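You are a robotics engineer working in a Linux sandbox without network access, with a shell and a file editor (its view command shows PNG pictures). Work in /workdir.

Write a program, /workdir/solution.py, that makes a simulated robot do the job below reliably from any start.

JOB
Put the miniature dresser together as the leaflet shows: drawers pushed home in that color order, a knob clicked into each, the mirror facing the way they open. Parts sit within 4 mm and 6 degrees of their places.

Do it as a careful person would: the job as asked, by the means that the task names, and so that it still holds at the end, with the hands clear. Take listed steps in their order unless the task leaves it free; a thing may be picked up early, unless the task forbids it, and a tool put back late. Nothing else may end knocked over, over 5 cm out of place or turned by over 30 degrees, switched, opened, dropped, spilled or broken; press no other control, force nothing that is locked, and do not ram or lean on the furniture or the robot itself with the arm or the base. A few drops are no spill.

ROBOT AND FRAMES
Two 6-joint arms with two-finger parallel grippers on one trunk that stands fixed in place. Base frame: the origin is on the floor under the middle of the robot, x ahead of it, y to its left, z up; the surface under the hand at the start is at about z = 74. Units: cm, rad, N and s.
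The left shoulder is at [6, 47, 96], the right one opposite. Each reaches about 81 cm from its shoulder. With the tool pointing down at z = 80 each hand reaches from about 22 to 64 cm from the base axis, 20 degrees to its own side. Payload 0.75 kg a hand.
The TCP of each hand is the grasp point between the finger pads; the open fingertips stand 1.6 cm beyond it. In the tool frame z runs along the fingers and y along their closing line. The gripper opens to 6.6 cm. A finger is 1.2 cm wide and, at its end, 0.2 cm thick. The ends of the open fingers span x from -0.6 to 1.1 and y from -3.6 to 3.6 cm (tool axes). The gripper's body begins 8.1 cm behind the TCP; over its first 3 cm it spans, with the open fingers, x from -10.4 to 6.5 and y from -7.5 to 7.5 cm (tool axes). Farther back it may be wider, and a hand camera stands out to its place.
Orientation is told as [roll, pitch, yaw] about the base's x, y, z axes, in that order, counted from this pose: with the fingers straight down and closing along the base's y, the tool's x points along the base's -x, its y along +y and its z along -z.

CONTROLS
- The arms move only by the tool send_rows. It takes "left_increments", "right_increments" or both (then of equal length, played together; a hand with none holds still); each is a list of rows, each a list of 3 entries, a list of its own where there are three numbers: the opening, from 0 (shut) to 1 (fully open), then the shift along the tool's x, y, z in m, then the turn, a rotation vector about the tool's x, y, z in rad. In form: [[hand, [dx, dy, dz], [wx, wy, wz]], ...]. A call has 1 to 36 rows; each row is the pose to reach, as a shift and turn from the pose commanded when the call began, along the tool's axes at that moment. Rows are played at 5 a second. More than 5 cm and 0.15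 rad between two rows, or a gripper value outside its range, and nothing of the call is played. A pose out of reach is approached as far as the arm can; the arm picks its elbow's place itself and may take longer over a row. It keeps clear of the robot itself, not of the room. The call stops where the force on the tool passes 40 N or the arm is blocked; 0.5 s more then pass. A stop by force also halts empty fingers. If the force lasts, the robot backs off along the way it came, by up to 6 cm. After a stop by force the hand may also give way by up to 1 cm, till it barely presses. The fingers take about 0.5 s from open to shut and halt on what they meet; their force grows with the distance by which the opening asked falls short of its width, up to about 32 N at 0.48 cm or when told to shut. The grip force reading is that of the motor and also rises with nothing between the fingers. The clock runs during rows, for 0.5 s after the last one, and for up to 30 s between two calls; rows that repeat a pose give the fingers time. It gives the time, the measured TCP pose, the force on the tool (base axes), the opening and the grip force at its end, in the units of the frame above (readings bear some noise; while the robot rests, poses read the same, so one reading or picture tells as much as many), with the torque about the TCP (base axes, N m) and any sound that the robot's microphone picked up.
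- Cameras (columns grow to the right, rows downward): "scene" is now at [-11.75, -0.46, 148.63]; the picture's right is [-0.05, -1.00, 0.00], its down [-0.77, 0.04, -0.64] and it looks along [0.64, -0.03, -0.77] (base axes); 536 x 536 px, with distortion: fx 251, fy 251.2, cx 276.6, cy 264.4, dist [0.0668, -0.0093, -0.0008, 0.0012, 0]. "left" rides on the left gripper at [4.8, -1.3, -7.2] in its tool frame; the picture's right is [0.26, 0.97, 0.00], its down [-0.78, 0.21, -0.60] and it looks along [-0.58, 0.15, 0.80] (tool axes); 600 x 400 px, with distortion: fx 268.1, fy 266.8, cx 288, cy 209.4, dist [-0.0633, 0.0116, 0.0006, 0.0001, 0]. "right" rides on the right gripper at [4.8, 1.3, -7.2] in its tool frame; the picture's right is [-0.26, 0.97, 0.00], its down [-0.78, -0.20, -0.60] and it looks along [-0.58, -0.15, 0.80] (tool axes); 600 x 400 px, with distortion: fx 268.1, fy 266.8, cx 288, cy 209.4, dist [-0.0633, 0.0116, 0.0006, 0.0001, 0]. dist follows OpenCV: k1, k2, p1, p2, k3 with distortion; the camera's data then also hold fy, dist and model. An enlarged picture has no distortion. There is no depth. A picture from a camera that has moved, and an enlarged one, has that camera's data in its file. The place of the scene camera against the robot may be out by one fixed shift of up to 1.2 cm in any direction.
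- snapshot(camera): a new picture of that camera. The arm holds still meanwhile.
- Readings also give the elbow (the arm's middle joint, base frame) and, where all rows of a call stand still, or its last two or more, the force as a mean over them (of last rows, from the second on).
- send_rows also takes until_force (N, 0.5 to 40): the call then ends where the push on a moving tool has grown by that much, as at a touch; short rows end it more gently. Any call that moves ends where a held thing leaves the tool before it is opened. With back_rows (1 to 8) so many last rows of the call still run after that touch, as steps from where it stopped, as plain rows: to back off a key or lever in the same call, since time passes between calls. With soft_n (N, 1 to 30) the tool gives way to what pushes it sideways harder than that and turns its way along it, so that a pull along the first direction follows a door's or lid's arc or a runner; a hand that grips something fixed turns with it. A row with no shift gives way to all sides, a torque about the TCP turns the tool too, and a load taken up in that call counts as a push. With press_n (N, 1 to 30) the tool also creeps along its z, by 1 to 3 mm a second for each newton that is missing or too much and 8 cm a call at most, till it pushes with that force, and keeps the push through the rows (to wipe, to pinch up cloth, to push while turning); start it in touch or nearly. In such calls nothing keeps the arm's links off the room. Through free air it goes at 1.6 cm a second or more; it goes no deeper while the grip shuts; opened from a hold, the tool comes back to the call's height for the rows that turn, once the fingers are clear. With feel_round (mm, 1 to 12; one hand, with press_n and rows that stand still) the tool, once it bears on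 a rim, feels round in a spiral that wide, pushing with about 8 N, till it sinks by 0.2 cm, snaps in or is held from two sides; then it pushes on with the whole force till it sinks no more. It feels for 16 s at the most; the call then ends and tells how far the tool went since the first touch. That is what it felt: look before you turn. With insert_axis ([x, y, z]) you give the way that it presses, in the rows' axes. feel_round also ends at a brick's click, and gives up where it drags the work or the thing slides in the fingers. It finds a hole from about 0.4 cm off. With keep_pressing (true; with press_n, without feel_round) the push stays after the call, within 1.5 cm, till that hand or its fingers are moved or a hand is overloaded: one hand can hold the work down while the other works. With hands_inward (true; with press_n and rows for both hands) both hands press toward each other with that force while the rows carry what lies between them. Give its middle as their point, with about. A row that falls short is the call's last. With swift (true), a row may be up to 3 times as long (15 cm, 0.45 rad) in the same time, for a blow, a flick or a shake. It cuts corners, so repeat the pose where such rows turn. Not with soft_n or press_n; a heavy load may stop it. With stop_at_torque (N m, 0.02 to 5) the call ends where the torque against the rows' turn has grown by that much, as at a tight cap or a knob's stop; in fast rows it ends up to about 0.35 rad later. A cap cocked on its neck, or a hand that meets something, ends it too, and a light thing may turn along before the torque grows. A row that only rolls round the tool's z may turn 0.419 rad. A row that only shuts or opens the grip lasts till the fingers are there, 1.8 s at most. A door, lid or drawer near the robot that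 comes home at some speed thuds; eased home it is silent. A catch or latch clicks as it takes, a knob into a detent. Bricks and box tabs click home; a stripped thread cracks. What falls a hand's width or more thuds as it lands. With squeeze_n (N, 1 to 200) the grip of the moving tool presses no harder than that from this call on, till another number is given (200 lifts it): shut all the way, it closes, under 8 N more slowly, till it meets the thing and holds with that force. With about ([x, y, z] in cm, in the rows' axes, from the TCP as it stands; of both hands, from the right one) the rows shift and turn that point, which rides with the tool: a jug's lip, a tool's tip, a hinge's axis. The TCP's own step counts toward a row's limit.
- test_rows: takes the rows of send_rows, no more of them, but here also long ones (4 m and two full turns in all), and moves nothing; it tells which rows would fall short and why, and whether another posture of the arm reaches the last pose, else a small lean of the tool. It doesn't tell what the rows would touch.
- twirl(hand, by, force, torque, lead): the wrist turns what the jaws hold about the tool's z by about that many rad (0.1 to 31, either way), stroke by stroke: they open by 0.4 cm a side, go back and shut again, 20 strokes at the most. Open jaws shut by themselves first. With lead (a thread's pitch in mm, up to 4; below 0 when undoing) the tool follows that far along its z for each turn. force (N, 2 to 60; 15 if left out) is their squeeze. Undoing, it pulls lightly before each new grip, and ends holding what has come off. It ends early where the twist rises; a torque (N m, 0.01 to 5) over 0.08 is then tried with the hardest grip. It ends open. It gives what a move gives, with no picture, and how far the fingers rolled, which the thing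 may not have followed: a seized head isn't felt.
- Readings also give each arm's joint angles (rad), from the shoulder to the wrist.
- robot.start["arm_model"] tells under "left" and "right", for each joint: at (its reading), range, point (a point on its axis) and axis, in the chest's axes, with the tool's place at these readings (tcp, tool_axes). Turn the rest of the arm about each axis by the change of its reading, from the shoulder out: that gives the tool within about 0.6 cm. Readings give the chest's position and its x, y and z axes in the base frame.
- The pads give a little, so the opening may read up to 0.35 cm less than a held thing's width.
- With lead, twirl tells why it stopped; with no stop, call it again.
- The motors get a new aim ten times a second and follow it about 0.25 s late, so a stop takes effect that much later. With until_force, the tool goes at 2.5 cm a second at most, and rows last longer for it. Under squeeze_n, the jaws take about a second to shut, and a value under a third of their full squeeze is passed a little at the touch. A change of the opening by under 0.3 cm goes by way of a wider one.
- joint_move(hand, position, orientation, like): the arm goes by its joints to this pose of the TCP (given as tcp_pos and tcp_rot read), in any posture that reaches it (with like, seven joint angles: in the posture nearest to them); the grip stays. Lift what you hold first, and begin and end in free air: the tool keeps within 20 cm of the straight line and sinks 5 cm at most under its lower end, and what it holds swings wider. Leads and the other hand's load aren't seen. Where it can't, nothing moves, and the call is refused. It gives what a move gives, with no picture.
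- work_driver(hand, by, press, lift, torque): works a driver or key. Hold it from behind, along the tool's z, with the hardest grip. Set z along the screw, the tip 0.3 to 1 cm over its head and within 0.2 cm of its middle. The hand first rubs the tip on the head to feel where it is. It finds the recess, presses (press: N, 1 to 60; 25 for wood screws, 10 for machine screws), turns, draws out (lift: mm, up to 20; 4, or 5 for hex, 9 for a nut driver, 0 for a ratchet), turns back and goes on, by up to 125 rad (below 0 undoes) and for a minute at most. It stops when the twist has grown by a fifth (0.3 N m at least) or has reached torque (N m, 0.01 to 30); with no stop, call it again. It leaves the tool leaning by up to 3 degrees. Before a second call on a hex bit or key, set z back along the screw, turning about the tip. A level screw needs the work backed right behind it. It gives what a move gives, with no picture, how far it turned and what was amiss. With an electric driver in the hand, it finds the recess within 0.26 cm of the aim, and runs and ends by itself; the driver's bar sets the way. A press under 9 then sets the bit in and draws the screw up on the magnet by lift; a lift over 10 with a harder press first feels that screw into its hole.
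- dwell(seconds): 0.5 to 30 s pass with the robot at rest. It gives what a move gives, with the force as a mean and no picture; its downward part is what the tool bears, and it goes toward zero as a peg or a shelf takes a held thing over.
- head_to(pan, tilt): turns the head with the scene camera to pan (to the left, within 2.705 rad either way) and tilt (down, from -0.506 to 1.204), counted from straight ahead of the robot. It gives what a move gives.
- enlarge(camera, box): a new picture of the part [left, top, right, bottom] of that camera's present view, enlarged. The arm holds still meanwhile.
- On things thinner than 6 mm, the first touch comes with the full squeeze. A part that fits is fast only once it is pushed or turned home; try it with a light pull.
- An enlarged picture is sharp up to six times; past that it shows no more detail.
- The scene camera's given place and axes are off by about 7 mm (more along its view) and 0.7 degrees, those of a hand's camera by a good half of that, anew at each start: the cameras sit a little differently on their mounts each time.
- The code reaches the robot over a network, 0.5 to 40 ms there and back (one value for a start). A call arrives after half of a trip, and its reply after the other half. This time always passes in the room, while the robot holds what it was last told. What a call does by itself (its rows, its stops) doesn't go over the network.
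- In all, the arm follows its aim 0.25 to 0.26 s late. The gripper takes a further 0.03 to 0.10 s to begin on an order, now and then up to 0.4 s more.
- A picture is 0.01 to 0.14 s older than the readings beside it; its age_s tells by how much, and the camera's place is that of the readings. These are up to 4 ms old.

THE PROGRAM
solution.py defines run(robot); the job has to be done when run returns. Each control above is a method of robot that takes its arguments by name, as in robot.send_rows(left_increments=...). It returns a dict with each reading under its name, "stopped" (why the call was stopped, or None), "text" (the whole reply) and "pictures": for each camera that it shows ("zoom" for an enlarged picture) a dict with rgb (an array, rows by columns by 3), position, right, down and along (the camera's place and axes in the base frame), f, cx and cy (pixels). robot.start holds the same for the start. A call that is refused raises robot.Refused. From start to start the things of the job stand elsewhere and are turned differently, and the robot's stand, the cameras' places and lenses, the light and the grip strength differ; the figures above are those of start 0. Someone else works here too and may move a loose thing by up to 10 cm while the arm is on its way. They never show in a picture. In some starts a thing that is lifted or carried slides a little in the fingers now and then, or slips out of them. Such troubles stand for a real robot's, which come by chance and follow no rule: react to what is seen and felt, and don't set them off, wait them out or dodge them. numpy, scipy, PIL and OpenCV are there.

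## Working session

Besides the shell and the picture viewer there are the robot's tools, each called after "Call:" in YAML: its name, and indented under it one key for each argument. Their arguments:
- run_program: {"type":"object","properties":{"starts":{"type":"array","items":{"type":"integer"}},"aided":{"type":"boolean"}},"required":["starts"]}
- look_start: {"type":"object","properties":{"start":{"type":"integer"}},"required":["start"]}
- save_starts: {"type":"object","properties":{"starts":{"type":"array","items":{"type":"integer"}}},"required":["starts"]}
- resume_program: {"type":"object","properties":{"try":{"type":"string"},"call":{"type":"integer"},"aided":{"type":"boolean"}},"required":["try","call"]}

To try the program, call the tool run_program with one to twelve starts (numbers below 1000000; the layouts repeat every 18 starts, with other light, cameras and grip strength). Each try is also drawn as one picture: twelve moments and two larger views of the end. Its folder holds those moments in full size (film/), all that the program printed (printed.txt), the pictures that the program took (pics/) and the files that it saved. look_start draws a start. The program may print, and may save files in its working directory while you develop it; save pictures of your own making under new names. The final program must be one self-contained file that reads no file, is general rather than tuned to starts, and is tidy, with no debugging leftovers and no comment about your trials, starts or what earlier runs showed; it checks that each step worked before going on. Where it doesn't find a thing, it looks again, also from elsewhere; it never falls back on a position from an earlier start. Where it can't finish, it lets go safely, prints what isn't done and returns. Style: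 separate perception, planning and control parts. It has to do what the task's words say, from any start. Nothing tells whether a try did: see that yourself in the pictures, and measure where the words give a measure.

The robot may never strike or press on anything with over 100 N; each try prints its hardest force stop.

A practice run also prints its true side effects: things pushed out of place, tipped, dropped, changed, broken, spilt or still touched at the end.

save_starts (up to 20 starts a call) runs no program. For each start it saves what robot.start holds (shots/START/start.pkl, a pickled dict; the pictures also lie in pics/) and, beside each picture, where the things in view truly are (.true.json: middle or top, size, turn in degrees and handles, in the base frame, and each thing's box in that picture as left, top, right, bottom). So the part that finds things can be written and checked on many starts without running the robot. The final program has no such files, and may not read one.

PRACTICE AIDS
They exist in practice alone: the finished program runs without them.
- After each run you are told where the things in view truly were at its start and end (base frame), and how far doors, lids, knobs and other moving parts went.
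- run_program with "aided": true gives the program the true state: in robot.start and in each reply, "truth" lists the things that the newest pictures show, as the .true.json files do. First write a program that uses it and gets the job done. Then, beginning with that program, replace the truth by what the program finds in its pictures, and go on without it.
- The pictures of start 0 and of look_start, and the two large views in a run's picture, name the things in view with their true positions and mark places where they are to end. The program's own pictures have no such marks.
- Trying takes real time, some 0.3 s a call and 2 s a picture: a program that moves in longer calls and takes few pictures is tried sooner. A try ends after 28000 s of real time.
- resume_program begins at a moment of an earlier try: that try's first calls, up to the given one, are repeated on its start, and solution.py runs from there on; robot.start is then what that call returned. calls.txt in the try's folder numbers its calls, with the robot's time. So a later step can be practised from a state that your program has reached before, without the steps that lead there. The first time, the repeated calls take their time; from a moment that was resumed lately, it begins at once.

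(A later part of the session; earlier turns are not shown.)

```bash
cd /workdir && cat src/g_skills.py
```

```text
# ======================================================================================
# Control: taking, carrying and fitting parts
# ======================================================================================

class Worker:
    """The skills that the job is made of. Each one checks its result and raises a Setback if that is wrong."""

    PARK = (26.0, 41.0, 110.0)

    def __init__(self, robot):
        self.scene = Scene()
        self.arms = [Arm(robot, side) for side in ("left", "right")]
        self.eyes = Eyes(robot, self.scene, self.arms)

    def other(self, arm):
        return self.arms[arm is self.arms[0]]

    def space(self, arm, width=None, part=None, tool=None, ignore=()):
        """The room for an arm that holds what it holds now, or else this part with the tool at this pose."""
        part = part or arm.held
        carried = self.scene.family(part) if part else []
        load = apply(inverse(arm.tool if tool is None else tool), skin(carried)) if carried else None
        bodies = [body for body in self.scene.solids() if body not in carried and body not in ignore]
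        return Space(arm.model, bodies, max(arm.width, arm.opening) if width is None else width, self.other(arm).balls(), load)

    def travel(self, arm, posture):
        path = self.space(arm).route(arm.q, posture)
        if path is None:
            raise Setback(f"no free way for the {arm.side} arm")
        arm.follow(path[1:])

    def go(self, arm, tool):
        posture, reached = arm.model.solve(tool)
        if not reached:
            raise Setback(f"a pose is out of the {arm.side} arm's reach")
        self.travel(arm, posture)

    def park(self, arm):
        posture = arm.motors.solve(pose(TOOL_DOWN, np.multiply(self.PARK, (1, -arm.motors.sign, 1))))[0]
        if np.abs(posture - arm.q).max() > 0.08:
            self.travel(arm, posture)

    def survey(self):
        for arm in self.arms:
            self.park(arm)
        self.eyes.survey()

    def get_ready(self):
        self.eyes.face_bench()
        for arm in self.arms:
            arm.synchronise()
        self.survey()

    def calibrate(self, arm):
        """Look at the things on this arm's side from some postures, each time the least certain one."""
        self.eyes.find_fingers(arm)
        middles = np.array([body.middle for body in self.scene.anchors() if body.shape.radius > 3])
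        target = middles[np.argsort(middles[:, 1] * arm.model.sign)[:5]].mean(0)
        seen, tried = self.eyes.look(arm) is not None, [arm.q]
        for _ in range(7):
            postures = viewpoints(self.space(arm), arm.mount, target, (24, 30))[:120]
            worth = [math.sqrt(np.trace(arm.model.covariance(q)[3:, 3:])) * min(1, np.abs(q - tried).max(1).min())
                     / (4 + norm(q - arm.q)) for q in postures]
            self.travel(arm, postures[np.argmax(worth)])
            tried.append(arm.q)
            seen += self.eyes.look(arm) is not None
            if seen >= 4:
                return self.park(arm)
        raise Setback(f"the {arm.side} hand's camera does not make out the parts")

    # ---- taking and setting down

    def plan(self, part, goals, stops=(), lift=3.0):
        """The best move that the arm has room for, and its way."""
        for move in itertools.islice(MovePlanner(self.scene, self.arms, part).moves(goals, stops, lift), 40):
            arm, tool = move.arm, move.start @ move.grip.tool
            space = self.space(arm, move.grip.width, part, tool, [self.scene.bench] * (part is self.scene.carcass))
            if part is self.scene.carcass:
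                way = swing(space, part.shape.hull, move.grip, move.start, move.end)
            else:
                ends = arm.model.solve(np.array([shift(z=lift) @ tool, move.place.lift @ move.end @ move.grip.tool]))[0]
                way = space.route(*ends)
            if way is not None:
                return move
        raise Setback(f"no way to move the {part.name}")

    def confirm(self, fit, part):
        if fit is None or (quality(fit, *self.scene.family(part)) or 1) < 0.42:
            raise Setback(f"the {part.name} is not where it was thought to be")

    def sight(self, arm, part, shifts=0.5, yaw=4):
        """Measure a resting part's place with the hand's camera."""
        fit = self.eyes.look(arm, [sliding(part, shifts, yaw)])
        self.confirm(fit, part)

    def in_hand(self, arm, scale=1.0):
        """The freedom of a part between the pads."""
        return Freedom(arm.held, np.array([0.25, 0.05, 0.25]) * scale, np.array([1.5, 4, 1.5]) * scale, arm.tool, apply(arm.tool, PINCH))

    def pinch(self, arm, part, grip, base):
        """Close the fingers on a part, which is or rides on a base that rests on the bench."""
        arm.opening = grip.opening
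        self.go(arm, part.world @ grip.tool @ shift(z=-BACK_OFF))
        self.sight(arm, base)
        if gap(arm.tool, part.world @ grip.tool @ shift(z=-BACK_OFF))[0] > 0.4:
            arm.straight(part.world @ grip.tool @ shift(z=0.7 - BACK_OFF))
            self.sight(arm, base, 0.2, 2)
        arm.straight(part.world @ grip.tool, 1.2)
        arm.home_in(part.world @ grip.tool, tolerance=0.15, tries=2)
        arm.set_fingers(0)
        arm.grip, arm.pinched = grip, arm.width
        if not max(grip.width - 0.4, grip.width / 3) < arm.width < 1.1 * grip.width + 0.3:
            raise Setback(f"the fingers missed the {part.name}")

    def take(self, part, move):
        arm, grip = move.arm, move.grip
        part.put(move.start)
        self.park(self.other(arm))
        self.pinch(arm, part, grip, part)
        error = difference(inverse(arm.tool) @ part.world @ grip.tool, np.eye(4)) * (1, 0, 1, 0, 1, 0)
        part.parent, part.local, arm.held = arm.hand, moved(np.eye(4), error) @ inverse(grip.tool), part

    def check_hold(self, arm):
        if arm.width < max(arm.pinched - 1.0, 0.4 * arm.pinched):
            part, arm.held = arm.held, None
            self.scene.forget(part)
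            raise Setback(f"the {part.name} slipped out of the fingers")

    def carry(self, arm, move, lift=3.0):
        """Lift the held part and bring it over its place."""
        arm.straight(shift(z=lift) @ arm.tool, 1.2)
        self.check_hold(arm)
        self.go(arm, move.place.lift @ move.end @ inverse(arm.held.local))
        self.check_hold(arm)

    def open_up(self, arm):
        arm.set_fingers(arm.grip.opening)
        arm.straight(arm.tool @ shift(z=-BACK_OFF), 1.5)
        arm.grip = None

    def let_go(self, arm, parent=None):
        part, arm.held, arm.servos.load = arm.held, None, 0.0
        part.attach(parent)
        self.open_up(arm)
        return part

    def lower(self, arm, world, press=0.15):
        """Bring the held part straight to a pose, and the aim a little farther down."""
        arm.straight(shift(z=-press) @ world @ inverse(arm.held.local), 0.8, free=False)

    def set_down(self, arm, move):
        self.eyes.look(arm, [self.in_hand(arm)])
        self.lower(arm, move.end)
        part = self.let_go(arm)
        part.put(move.end)
        self.sight(arm, part)

    def swing_carcass(self, arm, move):
        carcass = arm.held
        arm.servos.load = 0.35 + 0.04 * (len(self.scene.family(carcass)) - 1)
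        arm.model.loosen(2)
        space = self.space(arm, ignore=[self.scene.bench])
        poses = swing(space, carcass.shape.hull, move.grip, carcass.world, move.end)
        if poses is None:
            raise Setback("no room to turn the carcass")
        arm.through(poses @ inverse(carcass.local))
        self.check_hold(arm)
        for scale in (1.5, 0.4):
            self.eyes.look(arm, [self.in_hand(arm, scale)], close=apply(carcass.world, carcass.shape.hull))
            arm.straight(shift(z=1.0) @ move.end @ inverse(carcass.local), 0.8, free=False)
        self.lower(arm, move.end, 0.3)
        self.let_go(arm).put(move.end)
        self.confirm(self.eyes.look(arm, [sliding(carcass, 0.7, 4)], close=apply(carcass.world, carcass.shape.hull)), carcass)

    def fetch(self, part, goals, stops=(), lift=3.0):
        """Take the part in a grip that suits one of the goals, after changes of grip at the stops if need be."""
        for _ in range(4):
            move = self.plan(part, goals, stops, lift)
            self.take(part, move)
            if move.last:
                return move
            self.put(move)
            self.survey()
        raise Setback(f"too many changes of grip on the {part.name}")

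    def put(self, move):
        if move.arm.held is self.scene.carcass:
            self.swing_carcass(move.arm, move)
        else:
            self.carry(move.arm, move)
            self.set_down(move.arm, move)

    # ---- fitting parts together

    def sight_seat(self, arm, seat, scale=1.0):
        """Measure the held part against its seat."""
        part = arm.held
        around = np.vstack([apply(world, part.shape.hull) for world in (part.world, seat.pose(0))])
        wide = np.vstack([around, apply(seat.base.world, seat.base.shape.hull)]) if part.shape.radius < 6 else around
        fit = self.eyes.look(arm, [self.in_hand(arm, scale), rocking(seat.base, 0.3 * scale, 2 * scale)], wide, around if part.shape is KNOB else None)
        self.confirm(fit, seat.base)
        return seat.offset(part)

    def steer(self, arm, seat, offsets, tolerance=0.08, tries=4):
        """Nudge the held part to a pose over its seat, by the arm's readings."""
        part, weights = arm.held, np.diag([1, 1, 0.5, 2 + seat.lever / 2, 2 + seat.lever / 2, seat.lever + 0.3])
        arm.home_in(seat.pose(*offsets) @ inverse(part.local), (part.world @ seat.tip)[:3, 3], weights, tolerance, tries)

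    def align(self, arm, seat, offsets):
        """Bring the held part to a pose just over the mouth of its seat, by sight."""
        part = arm.held
        for k in range(3):
            self.sight_seat(arm, seat, 0.3 if k else 1.0)
            away = gap(seat.pose(*offsets) @ seat.tip, part.world @ seat.tip)[0]
            if away > 0.5:
                self.guide(arm, seat, line(part.world, seat.pose(*offsets), 0.6, 0.03))
            self.steer(arm, seat, offsets)
            if away < 0.8:
                return

    def guide(self, arm, seat, way):
        """Lead the held part through poses, or offsets from its seat, in touch with other things."""
        poses = np.array([seat.pose(*step) if isinstance(step, tuple) else step for step in way])
        return arm.through(poses @ inverse(arm.held.local), free=False)

    def enter(self, arm, seat):
        """Get the held part's tip into the mouth of its seat."""
        part, depth = arm.held, seat.depth
        for x, y in ((0, 0), (0, 0), (0, 0.12), (0, -0.12), (0.12, 0), (-0.12, 0)):
            if part.shape is SHELF:
                way = seat.corner_first()
                self.align(arm, seat, way[0])
                self.guide(arm, seat, way[1:])
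            else:
                self.align(arm, seat, (depth + 0.45, x, y))
                for height in (depth + 0.2, depth - 0.05) if depth < 2 else ():
                    self.steer(arm, seat, (height, x, y), 0.05, 2)
                self.guide(arm, seat, [(depth - h, x, y) for h in np.arange(0.3, min(depth, 1.4) + 0.3, 0.25)])
            if self.sight_seat(arm, seat, 0.5)[2] < depth - min(depth / 2, 0.8):
                return
            self.guide(arm, seat, line(part.world, seat.pose(depth + 1.0), 0.5))
        raise Setback(f"the {part.name} does not go in")

    def press_home(self, arm, seat, height=0.0, press=0.5):
        """Slide the held part down to a height over its seat, and put the aim a little lower."""
        now = seat.offset(arm.held)[2]
        self.guide(arm, seat, [(h,) for h in np.r_[np.arange(now - 0.5, height + 0.5, -0.7), np.arange(min(now, height + 0.5), height - press, -0.2), height - press]])
        if press:
            self.guide(arm, seat, [(height,)])

    def bring(self, part, base, local, stops=()):
        """Take a part and bring it before its seat on the base."""
        move = self.fetch(part, [Seat(base, local, part.shape).place()], stops)
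        self.carry(move.arm, move)
        return move.arm, Seat(base, local, part.shape, move.twin)

    def fit(self, part, base, local, stops=()):
        """Take a part, put it into its seat on the base and let go."""
        arm, seat = self.bring(part, base, local, stops)
        self.enter(arm, seat)
        self.press_home(arm, seat)
        if self.sight_seat(arm, seat, 0.5)[2] > 0.25:
            raise Setback(f"the {part.name} does not go home")
        self.let_go(arm, base).local = seat.frame.local

    def start_drawer(self, drawer, local, stops):
        """Put a drawer into its bay as far as the fingers allow, and let go."""
        arm, seat = self.bring(drawer, self.scene.carcass, local, stops)
        self.enter(arm, seat)
        heights = np.arange(seat.release + 0.6, 2.9, -0.1)
        postures = arm.model.solve(np.array([seat.pose(height) for height in heights]) @ inverse(drawer.local))[0]
        room = Space(arm.model, self.scene.family(seat.base), arm.grip.opening).clearance(postures)
        self.press_home(arm, seat, heights[max(0, np.minimum.accumulate(room > 0.2).sum() - 1)], 0.0)
        if self.sight_seat(arm, seat, 0.5)[2] > seat.release + 0.3:
            raise Setback(f"the {drawer.name} drawer sticks")
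        self.let_go(arm, seat.base)
        return arm

    def sight_drawer(self, arm, drawer, seat, spread):
        """How far a drawer stands out of its bay."""
        carcass = seat.base
        loose = Freedom(drawer, (0.1, spread, 0.12), (0.3 + 3 * spread, 0.3, 0.5 + spread), carcass.world)
        self.confirm(self.eyes.look(arm, [loose, rocking(carcass, 0.3, 2)], apply(carcass.world, CARCASS.hull)), drawer)
        return seat.offset(drawer)[2]

    def push_drawer(self, arm, drawer, local):
        """Push a drawer home with the shut fingers. They wiggle at the end, so that its front does not catch."""
        seat = Seat(self.scene.carcass, local, drawer.shape)
        height = seat.offset(drawer)[2]
        for poke in MovePlanner(self.scene, [arm], drawer, pokes()).touches(Place(seat.pose(0), height + 2.5, 0, seat.out))[:1]:
            arm.opening = 0.0
            self.go(arm, seat.pose(height + 2.5) @ poke.tool)
            height = self.sight_drawer(arm, drawer, seat, 0.5)
            for wiggle in (0.1, 0.25, 0.35):
                way = [seat.pose(h, 0, -0.12 * max(h - 2.5, 0)) for h in np.arange(height + 1.0, 1.3, -0.5)]
                way += [seat.pose(h, wiggle * (1, 1, -1, -1)[k % 4]) for k, h in enumerate(np.arange(1.3, -0.45, -0.1))] + [seat.pose(-0.45)]
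                arm.straight(way[0] @ poke.tool)
                arm.through(np.array(way) @ poke.tool, free=False)
                arm.straight(seat.pose(3.0) @ poke.tool, 1.0, free=False)
                drawer.local = local @ shift(y=-0.3)
                height = self.sight_drawer(arm, drawer, seat, 0.4)
                if height < 0.25:
                    drawer.local = local
                    return
        raise Setback(f"the {drawer.name} drawer does not go home")

    def steady(self, arm):
        """Hold the dresser by its top and press it onto the bench."""
        top, room = self.scene.top, self.space(arm, 4.2)
        for grip in MovePlanner(self.scene, [arm], top).touches(Place(top.world, 3.0)):
            if Space(arm.model, [], 4.2, room.other).clearance(arm.model.solve((top.world @ grip.tool)[None])[0])[0] > 2:
                self.pinch(arm, top, grip, self.scene.carcass)
                return arm.straight(shift(z=-0.5) @ arm.tool, 0.3, free=False)
        raise Setback("no room to hold the dresser")
```

```bash
cd /workdir && cat src/e_planning.py
```

```text
# ======================================================================================
# Planning: free space, grips and moves
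# ======================================================================================

BACK_OFF = 4.5
CHASSIS = Frame(np.eye(4), None, Shape("chassis", [block((-20, 11.5), (-70, 70), (40, 83), ROBOT)]))
MOUNT_TIPS = np.array([(-10.6, y, z) for y in (-2.6, 2.6) for z in (-16, -10)] + [(0, y, -11.2) for y in (-7.7, 7.7)])


def hand_balls(width):
    """The hand as balls (x, y, z, radius) in the tool frame; the fingers are points along their edges."""
    sections = np.vstack([(1.65, -0.35, 1.0, 0.0, 0.25), FINGER_SECTIONS[1:]])[::-1]
    balls = []
    for z in (1.65, 0.8, 0.0, -1.0, -2.0, -3.2, -4.6, -6.2):
        low, high, inner, outer = (np.interp(z, sections[:, 0], sections[:, k]) for k in range(1, 5))
        balls += [(x, side * (width / 2 + y), z, 0) for side in (-1, 1)
                  for x, y in ((low, inner), (high, inner), (low, outer), (high, outer), ((low + high) / 2, outer))]
    balls += [(0, y, -10, 2.3) for y in (-6, -4, 4, 6)] + [(x, y, -10, 2.3) for x in (-1.5, 1.5) for y in (-2, 0, 2)]
    balls += [(0, 0, z, 4.2) for z in (-13.5, -17, -20)]
    balls += [(x, y, z, 2.5) for x, z in ((-5.5, -12.5), (-8.6, -11.8), (-8.6, -14.2), (4.7, -9)) for y in (-1.2, 1.2)]
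    return np.array(balls, float)


def arm_balls(model, postures, carried):
    """Centres (..., n, 3) and radii of the balls that ride on the tool, followed by those of the forearm."""
    elbow, wrist, tool, _ = model.links(postures)
    riding = np.einsum("...ij,nj->...ni", tool[..., :3, :3], carried[:, :3]) + tool[..., None, :3, 3]
    forearm = elbow[..., None, :] + np.linspace(0, 0.87, 8)[:, None] * (wrist - elbow)[..., None, :]
    return np.concatenate([riding, forearm], -2), np.r_[carried[:, 3], np.full(8, 4.0)]


def skin(bodies, spacing=2.4):
    """Points all over the boxes of some bodies."""
    points = []
    for body in bodies:
        for low, high in body.shape.boxes:
            counts = np.ceil((high - low) / spacing).astype(int) + 1
            grid = np.stack(np.meshgrid(*(np.linspace(a, b, n) for a, b, n in zip(low, high, counts))), -1).reshape(-1, 3)
            points.append(apply(body.world, grid[((grid == low) | (grid == high)).any(1)]))
    points = np.vstack(points)
    return points[np.unique(np.rint(points / (0.3 * spacing)), axis=0, return_index=True)[1]]


def strain(model, postures):
    """A cost that is near 0 for easy postures, rises toward the joints' limits and is infinite beyond them."""
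    margin = np.minimum(postures - JOINT_LOW, JOINT_HIGH - postures)
    elbow, wrist, tool, _ = model.links(postures)
    tips = np.einsum("...ij,nj->...ni", tool[..., :3, :3], MOUNT_TIPS) + (tool[..., :3, 3] - wrist)[..., None, :]
    back = unit(elbow - wrist)[..., None, :]
    apart = np.linalg.norm(tips - back * np.maximum((tips * back).sum(-1, keepdims=True), 0), axis=-1).min(-1)
    cost = 2 * np.exp(-np.maximum(margin, 0) / (0.1, 0.1, 0.2, 0.1, 0.15, 0.1)).sum(-1) + np.exp(-np.maximum(apart - 4, 0))
    return np.where((margin > 0).all(-1) & (apart > 4), cost, np.inf)


class Space:
    """The room that one arm has among some bodies and the other arm, with a finger opening and perhaps a load."""

    def __init__(self, model, bodies, width, other=None, load=None):
        self.model, self.other = model, other
        self.obstacles = Obstacles([*bodies, CHASSIS])
        self.carried = hand_balls(width)
        if load is not None:
            self.carried = np.vstack([self.carried, np.insert(load, 3, 0, 1)])

    def clearance(self, postures):
        centres, radii = arm_balls(self.model, postures, self.carried)
        nearest = (self.obstacles.distance(centres) - radii).min(-1)
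        if self.other is not None:
            for centre, radius in zip(*self.other):
                if np.linalg.norm(np.clip(centre, centres.min((0, 1)), centres.max((0, 1))) - centre) < 14:
                    nearest = np.minimum(nearest, (np.linalg.norm(centres - centre, axis=-1) - radii).min(-1) - radius - 1)
        return nearest

    def dense(self, corners, step=3.0, turn_step=0.115):
        """Postures along straight joint moves through the corners, near enough together to be rows."""
        path = [corners[0]]
        for start, end in zip(corners, corners[1:]):
            shares = np.linspace(0, 1, 25)
            tools = self.model.tool(start + shares[:, None] * (end - start))
            cosines = (np.einsum("nij,nij->n", tools[1:, :3, :3], tools[:-1, :3, :3]) - 1) / 2
            lengths = np.maximum(np.linalg.norm(np.diff(tools[:, :3, 3], axis=0), axis=1) / step, np.arccos(np.clip(cosines, -1, 1)) / turn_step)
            lengths = np.r_[0, np.cumsum(np.maximum(lengths, np.abs(end - start).max() / 24 / 0.2) + 1e-6)]
            marks = np.linspace(0, lengths[-1], math.ceil(lengths[-1]) + 1)[1:]
            path += list(start + np.interp(marks, lengths, shares)[:, None] * (end - start))

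    def free(self, path, ends, margin):
        """Whether a path keeps the margin, and stays above low clutter, except as it leaves and nears its ends."""
        if not np.isfinite(strain(self.model, path[1:])).all():
            return False
        tools = self.model.tool(path)
        away = [np.linalg.norm(tools[:, :3, 3] - tools[k, :3, 3], axis=1) for k in (0, -1)]
        aside = np.min([np.linalg.norm(tools[:, :2, 3] - tools[k, :2, 3], axis=1) for k in (0, -1)], 0)
        lowest = (tools[:, 2, :3] @ self.carried[:, :3].T - self.carried[:, 3]).min(1) + tools[:, 2, 3]
        if ((lowest < TABLE + CLUTTER_HEIGHT) & (aside > 4)).any():
            return False
        needed = np.minimum(margin, np.minimum(*(end - 0.2 + 0.15 * distance for end, distance in zip(ends, away))))
        return all((self.clearance(path[k::3]) >= needed[k::3]).all() for k in range(min(3, len(path))))

    def raised(self, posture):
        """Postures above and behind this one."""
        tool = self.model.tool(posture)
        inward = unit((self.model.shoulder - tool[:3, 3]) * (1, 1, 0))
        steps = [Z * 5, Z * 10, Z * 16, -tool[:3, 2] * 6, -tool[:3, 2] * 12, Z * 10 + inward * 4, Z * 18 + inward * 8, Z * 26 + inward * 12]
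        postures, reached = self.model.solve(np.array([shift(*step) @ tool for step in steps]))
        return [q for q in postures[reached] if np.abs(q - posture).max() < 1.2]

    def route(self, start, goal):
        """A free path of postures from start to goal, or None."""
        ends = self.clearance(np.array([start, goal]))
        options = [[q for q in (start, a, b, goal) if q is not None]
                   for a in [None, *self.raised(start)] for b in [None, *self.raised(goal)]]
        random = np.random.default_rng(0)
        for corners in [options[k] for k in random.integers(len(options), size=160)]:
            middle = (corners[1] + corners[-2]) / 2 + random.normal((0, -0.3, 0, 0, 0, 0), (0.3, 0.25, 0.3, 0.4, 0.4, 0.4))
            options.append(corners[:len(corners) // 2] + [middle] + corners[len(corners) // 2:])
        options.sort(key=lambda corners: np.linalg.norm(np.diff(corners, axis=0) * (1, 1, 1, 0.4, 0.5, 0.3), axis=1).sum() + 0.15 * len(corners))
        for margin in (2.5, 1.3):
            for corners in options:
                path = self.dense(corners)
                if self.free(path, ends, margin):
                    return path
        return None

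    def straight(self, tools):
        """The postures for a row of tool poses, or None if the arm cannot run through them."""
        postures, reached = self.model.solve(np.array(tools))
        smooth = len(tools) < 2 or np.abs(np.diff(postures, axis=0)).max() < 0.6
        return postures if reached.all() and smooth and np.isfinite(strain(self.model, postures)).all() else None


class Grip:
    """A way to hold a part: the tool's pose in the part's frame, the width held and the opening to come with."""

    def __init__(self, tool, width, opening, cost):
        self.tool, self.width, self.opening, self.cost = tool, width, opening, cost


def pinches(spots, closing, approach, tilts, width, opening, depth=0.7, view=0.4, cost=0.0):
    """Grips at these spots, leaning about the closing line. `view` is the cost of having the camera on the lower side."""
    grips = []
    for spot, tilt, side in itertools.product(spots, np.radians(tilts), (-1, 1)):
        along = turn(closing * tilt) @ approach
        tool = frame(along, np.cross(side * closing, along))
        tool[:3, 3] = spot - tool[:3, :3] @ (PINCH[0], 0, PINCH[2] - depth)
        lower = np.sign(round(tool[:3, 0] @ approach, 3))
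        grips.append(Grip(tool, width, opening, cost + 0.8 * tilt ** 2 + 0.5 * (abs(view) + view * lower)))
    return grips


def edge_pinches(spots, closing, approach, tilts, width, opening):
    """Grips in which the fingertips reach as far as the spots, along the approach, and no farther."""
    return [grip for tilt in tilts for grip in pinches(np.array(spots) - approach * 0.5 * abs(math.sin(math.radians(tilt))),
                                                       closing, approach, [tilt], width, opening, 0.0)]


def grips_of(shape):
    """All the ways in which a part of this shape may be held, but for its symmetry."""
    some, many = range(-45, 46, 15), range(-70, 71, 10)
    if shape is SHELF:
        return pinches([(0, 1.3 - DEPTH / 2, 0)], Z, Y, range(-40, 41, 10), 0.5, 2.2)
    if shape is KNOB:
        return pinches([(0, 0, 1.15)], X, -Z, many, 1.7, 3.4, 0.5, -0.6)
    if shape is TOP:
        return edge_pinches([(0, BOSS_Y, PLATE + 0.4)], Y, -Z, range(-60, 61, 10), 2.3, 4.2)
    if shape is MIRROR:
        return pinches([(0, 0, 6.6)], Y, -Z, many, 0.75, 2.6) + pinches([(0, 0, 4.63)], X, -Z, many, 5.8, 6.6, 0.3, cost=2)
    if shape is CARCASS:
        walls = (-5.86, 5.86)
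        return (pinches([(x, FRONT + 1.5, z) for x in walls for z in BAYS[1:3]], X, Y, some, 0.88, 3.0, view=0)
                + pinches([(x, 0, CROWN - 1.5) for x in walls], X, -Z, some, 0.88, 3.0, view=0)
                + pinches([(0, BACK + 0.25, CROWN - 1.5)], Y, -Z, some, 0.5, 2.6, view=0))
    grips = edge_pinches([(0, 0.6, 0)], Z, Y, range(-30, 31, 10), 4.0, 5.8)
    for pitch in np.radians([-26, -18, -10, 10, 18, 26]):
        grips += pinches([(0, 0.3 + 2.3 * abs(pitch), 0)], turn(X * pitch) @ Z, turn(X * pitch) @ Y, range(-30, 31, 15), 4.1, 6.2,
                         cost=3.5 + 6 * abs(pitch))
    for tilt, y in ((40, 4.5), (45, 4.0), (50, 3.6), (55, 3.25), (60, 2.95)):
        grips += pinches([(x, y, 1.0) for x in (-5, 5)], X, Y, [-tilt], 0.4, 2.2, view=1.0, cost=0.5 * y - 2)
    return grips


def pokes():
    """Poses of the shut fingers just in front of a drawer."""
    spot = [(0, -0.25, -0.7)]
    return edge_pinches(spot, X, Y, (-30, -40, -50), 0, 0) + edge_pinches(spot, Z, Y, range(-30, 31, 10), 0, 0)


def twins_of(shape):
    """The turns that leave a shape as it is."""
    if shape is SHELF:
        return np.array([np.eye(4)] + [spin(axis, np.pi) for axis in (X, Y, Z)])
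    if shape is KNOB:
        return np.array([spin(Z, angle) for angle in np.arange(16) * np.pi / 8])
    return np.eye(4)[None]


class Place:
    """A pose for a part. It gets there by a straight stroke of this length, from the direction `out`."""

    def __init__(self, world, stroke, cost=0.0, out=Z):
        self.world, self.cost, self.out, self.lift = world, cost, out, shift(*(stroke * out))


class Seat:
    """Where a part is to sit in another. `depth` is the way from the first touch to there."""

    # Per shape: the direction in which it comes out, the depth, how much a twist matters, and the height at which it is let go.
    KINDS = {SHELF: (-Y, BACK - FRONT, 5.5, 0), TOP: (Z, 0.77, 5.5, 0), KNOB: (Z, PEG, 0.0, 0), MIRROR: (Z, TAB, 1.5, 0),
             **dict.fromkeys(DRAWERS, (-Y, BACK - FRONT, 5.5, 5.6))}

    def __init__(self, base, local, shape, twin=np.eye(4)):
        self.frame, self.shape, self.base = Frame(local @ twin, base), shape, base
        while self.base.parent is not None:
            self.base = self.base.parent
        out, self.depth, self.lever, self.release = self.KINDS[shape]
        out = np.rint(out @ twin[:3, :3])
        self.tip = frame(out, X, out * (shape.hull @ out).min())

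    @property
    def out(self):
        return (self.frame.world @ self.tip)[:3, 2]

    def place(self, cost=0.0):
        return Place(self.pose(self.release), self.depth + 2.0 - self.release, cost, self.out)

    def pose(self, height, x=0.0, y=0.0, yaw=0.0, tilt=0.0):
        """The part's pose with its tip this high over the seat; x runs along the part's width.

        A drawer enters the middle of its bay and then sinks onto the shelf.
        """
        y += np.interp(height, (4.5, 7.5), (0, DRAWER_PLAY / 2)) * (self.shape in DRAWERS)
        return self.frame.world @ self.tip @ shift(x, y, height) @ spin(Z, yaw) @ spin(Y, tilt) @ inverse(self.tip)

    def offset(self, part):
        """Shift and turn of a part's tip from its seated pose."""
        return difference(inverse(self.pose(0) @ self.tip) @ part.world @ self.tip, np.eye(4))

    def corner_first(self):
        """A shelf's way into its grooves: one corner leads, and a slight wiggle makes each corner find its groove."""
        tilt, wiggle = math.radians(2.5), math.radians(1.5)
        steps = [(h, -0.17) for h in np.linspace(0.45, 0, 16)] + [(h, 0.17) for h in np.linspace(-0.05, -0.6, 18)]
        return ([(self.depth + 0.6, -0.17, 0, 0, tilt)]
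                + [(self.depth + h, x, 0, wiggle if k % 4 < 2 else -wiggle, tilt) for k, (h, x) in enumerate(steps)]
                + [(self.depth - h,) for h in (0.7, 1.0, 1.4)])


class Move:
    """One pick and place. The grip refers to the part's pose `start`, and to the place's pose turned by `twin`."""

    def __init__(self, arm, grip, start, place, twin, last):
        self.arm, self.grip, self.start, self.place, self.twin, self.last = arm, grip, start, place, twin, last
        self.end = place.world @ twin


class MovePlanner:
    """Chooses arm and grip for bringing a part to one of some places, by way of other places if need be."""

    REGRIP = 4.0

    def __init__(self, scene, arms, part, grips=None):
        self.part, self.arms, self.twins = part, arms, twins_of(part.shape)
        self.family = scene.family(part) or [part]
        self.others = [body for body in scene.solids() if body not in self.family]
        own = Obstacles(self.family)
        self.grips = []
        for grip in grips or grips_of(part.shape):
            balls = hand_balls(grip.opening)
            if (own.distance(apply(part.world @ grip.tool, balls[:, :3])) - balls[:, 3]).min() > 0.05:
                self.grips.append(grip)
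        self.tools = np.array([grip.tool for grip in self.grips])

    def postures(self, place):
        """Postures at the grip, backed off and lifted: (arm, grip, twin, 3, 6)."""
        tools = (place.world @ self.twins)[None] @ self.tools[:, None]
        stages = np.stack([tools, tools @ shift(z=-BACK_OFF), place.lift @ tools], -3)
        return np.array([arm.model.solve(stages)[0] for arm in self.arms])

    def reach_costs(self, place):
        postures = self.postures(place)
        costs = np.array([strain(arm.model, q).max(-1) for arm, q in zip(self.arms, postures)])
        costs[np.ptp(postures, axis=-2).max(-1) > 1.0] = np.inf
        if self.part.shape is CARCASS:
            tools, middle = place.world @ self.tools, apply(place.world, (0, 0.8, 12))
            lever = np.abs((np.cross(middle - tools[:, :3, 3], Z) * tools[:, :3, 1]).sum(1))
            costs += np.where(lever < 7, 0.02 * lever ** 2, np.inf)[:, None]
        return costs

    def room_costs(self, place, costs):
        """The reach costs, with those of tight or blocked grips raised."""
        postures = self.postures(place)
        for a, arm in enumerate(self.arms):
            for opening in {grip.opening for grip in self.grips}:
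                chosen = np.isfinite(costs[a]) & np.array([grip.opening == opening for grip in self.grips])[:, None]
                if chosen.any():
                    room = Space(arm.model, self.others, opening).clearance(postures[a][chosen].reshape(-1, 6)).reshape(-1, 3).min(1)
                    costs[a][chosen] += np.where(room > 0.08, 1.5 * np.exp(-np.maximum(room, 0) / 0.5), np.inf)
        return costs

    def taking_costs(self):
        """What it costs to take the part where it is: (arm, grip)."""
        start = Place(self.part.world, 3.0)
        return self.room_costs(start, self.reach_costs(start)).min(-1)

    def touches(self, place):
        """The grips with which the first arm can reach the part at a place, best first."""
        arm, postures = self.arms[0], self.postures(place)[0, :, 0, 0]
        costs = self.room_costs(place, self.reach_costs(place))[0, :, 0] + [grip.cost for grip in self.grips]
        costs += 0.3 * np.linalg.norm(postures - arm.q, axis=1)
        return [self.grips[k] for k in np.argsort(costs) if np.isfinite(costs[k])]

    def ease(self, places):
        """What it costs to bring the part to each of these places, if nothing is in the way there."""
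        here = self.taking_costs()
        costs = [self.reach_costs(place).min(-1) + [grip.cost for grip in self.grips] for place in places]
        return [min((here + there).min(), there.min() + self.REGRIP) for there in costs]

    def moves(self, goals, stops=(), lift=3.0):
        """The first moves of the best plans, best first."""
        places = [Place(self.part.world, lift), *goals, *stops]
        full = np.array([self.reach_costs(place) for place in places])
        extra = np.array([place.cost for place in places])
        grip_costs = np.tile([grip.cost for grip in self.grips], len(self.arms))
        is_goal, checked = np.array([place in goals for place in places]), set()
        while True:
            table = full.min(-1).reshape(len(places), -1)
            remaining, rounds = np.where(is_goal, extra, np.inf), []
            for _ in range(3 if stops else 1):
                arrival = table + remaining[:, None]
                arrival[0] = np.inf
                totals = table + arrival.min(0) + grip_costs
                rounds.append((totals.argmin(1), arrival.argmin(0)))
                remaining = np.where(is_goal, extra, totals.min(1) + self.REGRIP + extra)
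            if not np.isfinite(remaining[0]):
                return
            chain = [0]
            for best_grip, best_place in reversed(rounds):
                if not is_goal[chain[-1]]:
                    chain.append(best_place[best_grip[chain[-1]]])
            if set(chain) <= checked:
                a, g = divmod(rounds[-1][0][0], len(self.grips))
                first, second = (self.twins[full[k, a, g].argmin()] for k in chain[:2])
                yield Move(self.arms[a], self.grips[g], self.part.world @ first, places[chain[1]], second, bool(is_goal[chain[1]]))
                full[chain[1], a, g] = np.inf
            for k in set(chain) - checked:
                full[k] = self.room_costs(places[k], full[k])
                checked.add(k)


def swing(space, hull, grip, start, end):
    """Tool poses that carry the carcass low over the bench between two resting poses, never face down; or None."""
    random = np.random.default_rng(0)
    whole = turn_vector(end[:3, :3] @ start[:3, :3].T)
    turns = [whole] + [whole - 2 * np.pi * unit(whole)] * (norm(whole) > 2.2)
    first, final = (apply(matrix, CARCASS.centre)[:2] for matrix in (start, end))
    plans = [(0.3 * height + 0.1 * norm(aside) + abs(share - 0.5), vector, height, (first + final) / 2 + aside, share)
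             for vector in turns for height in (2.0, 4.0, 7.0, 11.0)
             for aside, share in [(np.zeros(2), 0.5), *zip(random.normal(0, 6, (40, 2)), random.choice([0, 0.15, 0.35, 0.5, 0.65, 0.85, 1], 40))]]
    for _, vector, height, via, share in sorted(plans, key=lambda plan: plan[0]):
        keys = np.array([(*first, 0, 0), (*first, 0, height), (*via, share, height), (*final, 1, height), (*final, 1, 2.0)])
        poses = []
        for a, b in zip(keys, keys[1:]):
            count = math.ceil(max(norm(b[:2] - a[:2]) / 1.6, abs(b[3] - a[3]) / 1.0, abs(b[2] - a[2]) * norm(vector) / 0.08))
            for x, y, done, lifted in np.linspace(a, b, count + 1)[1:]:
                rotation = turn(vector * done) @ start[:3, :3]
                middle = rotation @ CARCASS.centre
                poses.append(pose(rotation, (x - middle[0], y - middle[1], TABLE + lifted - (hull @ rotation[2]).min())))
        poses = np.array(poses)
        postures = space.straight(poses @ grip.tool)
        if postures is not None and (poses[:, 2, 1] < max(0.06, start[2, 1] + 0.01)).all():
            needed = np.minimum(1.2, space.clearance(postures[:1])[0] - 0.3 + 0.2 * np.arange(len(poses)))
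            if all((space.clearance(postures[k::4]) > needed[k::4]).all() for k in range(min(4, len(poses)))):
                return poses
    return None


def viewpoints(space, mount, target, distances=(16, 21, 27)):
    """Free postures from which the hand's camera sees a point in the upper half of its picture, easiest first."""
    tools = []
    aim = turn(X * -0.25)
    for distance, rise, bearing, roll in itertools.product(distances, (45, 62, 80), range(0, 360, 30), range(0, 360, 45)):
        rise, bearing, roll = np.radians([rise, bearing, roll])
        sight = -np.array([math.cos(rise) * math.cos(bearing), math.cos(rise) * math.sin(bearing), math.sin(rise)])
        tools.append(frame(sight, np.cross(sight, Z), target - distance * sight) @ spin(Z, roll) @ pose(aim) @ inverse(mount))
    postures = space.model.solve(np.array(tools))[0]
    costs = strain(space.model, postures) + 0.1 * np.abs(postures[:, [3, 5]]).sum(1)
    order = np.argsort(costs)[:min(240, np.isfinite(costs).sum())]
    return postures[order][space.clearance(postures[order]) > 3.0] if len(order) else postures[:0]


class Site:
    """The strip of bench where the dresser is built. It faces the robot there, or lies with its feet toward it."""

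    LENGTH, WIDTH = 26.0, 14.0

    def __init__(self, x, y):
        self.start = np.array([x, y], float)

    def lying(self, shape):
        return resting(shape, shape.stances[1][0], -np.pi / 2, self.start + (CARCASS.centre[2], 0))

    def standing(self, along, yaw=0.0):
        return resting(CARCASS, Z, yaw - np.pi / 2, self.start + (along, 0))

    def distance(self, points):
        outside = np.abs(points[..., :2] - self.start - (self.LENGTH / 2, 0)) - (self.LENGTH / 2, self.WIDTH / 2)
        return np.linalg.norm(np.maximum(outside, 0), axis=-1)

    def blockers(self, scene):
        """The loose parts that have to make way."""
        return [part for part in scene.loose() if (part in scene.drawers or part in scene.knobs)
                and self.distance(skin([part], 1.0)).min() < 1.8]

    @classmethod
    def choose(cls, scene, arms):
        """The site that the arms reach best and that takes the least clearing."""
        fixtures = skin([body for body in (scene.rack, scene.holder, scene.top) if body in scene.known])
        shelves = MovePlanner(scene, arms[1:], Frame(np.eye(4), None, SHELF))
        removal = {part: 2 + min(20, MovePlanner(scene, arms, part).taking_costs().min())
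                   for part in scene.loose() if part in scene.drawers + scene.knobs}
        best = (np.inf, None)
        for x, y in itertools.product(np.arange(19.0, 33), np.arange(-14.0, 18)):
            site = cls(x, y)
            near_end = np.c_[np.full(5, x), y + np.linspace(-7, 7, 5)]
            if site.distance(fixtures).min() < 1.8 or x + cls.LENGTH > scene.sill.world[0, 3] - 1 or scene.room_at(near_end).min() < 2.5:
                continue
            far_seat = Place(site.lying(CARCASS) @ SHELF_SEATS[-1], 10)
            cost = min(9, (shelves.reach_costs(far_seat)[0].min(-1) + [grip.cost for grip in shelves.grips]).min())
            cost += sum(removal[part] for part in site.blockers(scene)) + 0.05 * abs(y)
            best = min(best, (cost, site), key=lambda entry: entry[0])
        return best[1]


def free_places(scene, part, site=None, count=60):
    """Places on the bare bench, and off the site if one is given, where a part can rest in its usual stance."""
    shape, random = part.shape, np.random.default_rng(0)
    others = Obstacles([body for body in scene.known if not body.under(part) and body is not scene.bench])
    points, places = apply(inverse(part.world), skin([part])), []
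    for x, y in scene.CELLS[::2, ::2][scene.room_at(scene.CELLS[::2, ::2]) > 2.5]:
        for yaw in random.uniform(-np.pi, np.pi) + np.arange(4) * np.pi / 2:
            world = resting(shape, shape.stances[0][0], yaw, (x, y))
            there = apply(world, points)
            if (site is None or site.distance(there).min() > 2.5) and scene.room_at(there).min() > 1.4:
                room = others.distance(there).min()
                if room > 2:
                    places.append(Place(world, 3.0, 3 * math.exp(-room / 2.5) + 0.03 * norm(world[:3, 3] - part.middle)))
    return sorted(places, key=lambda place: place.cost)[:count]
```

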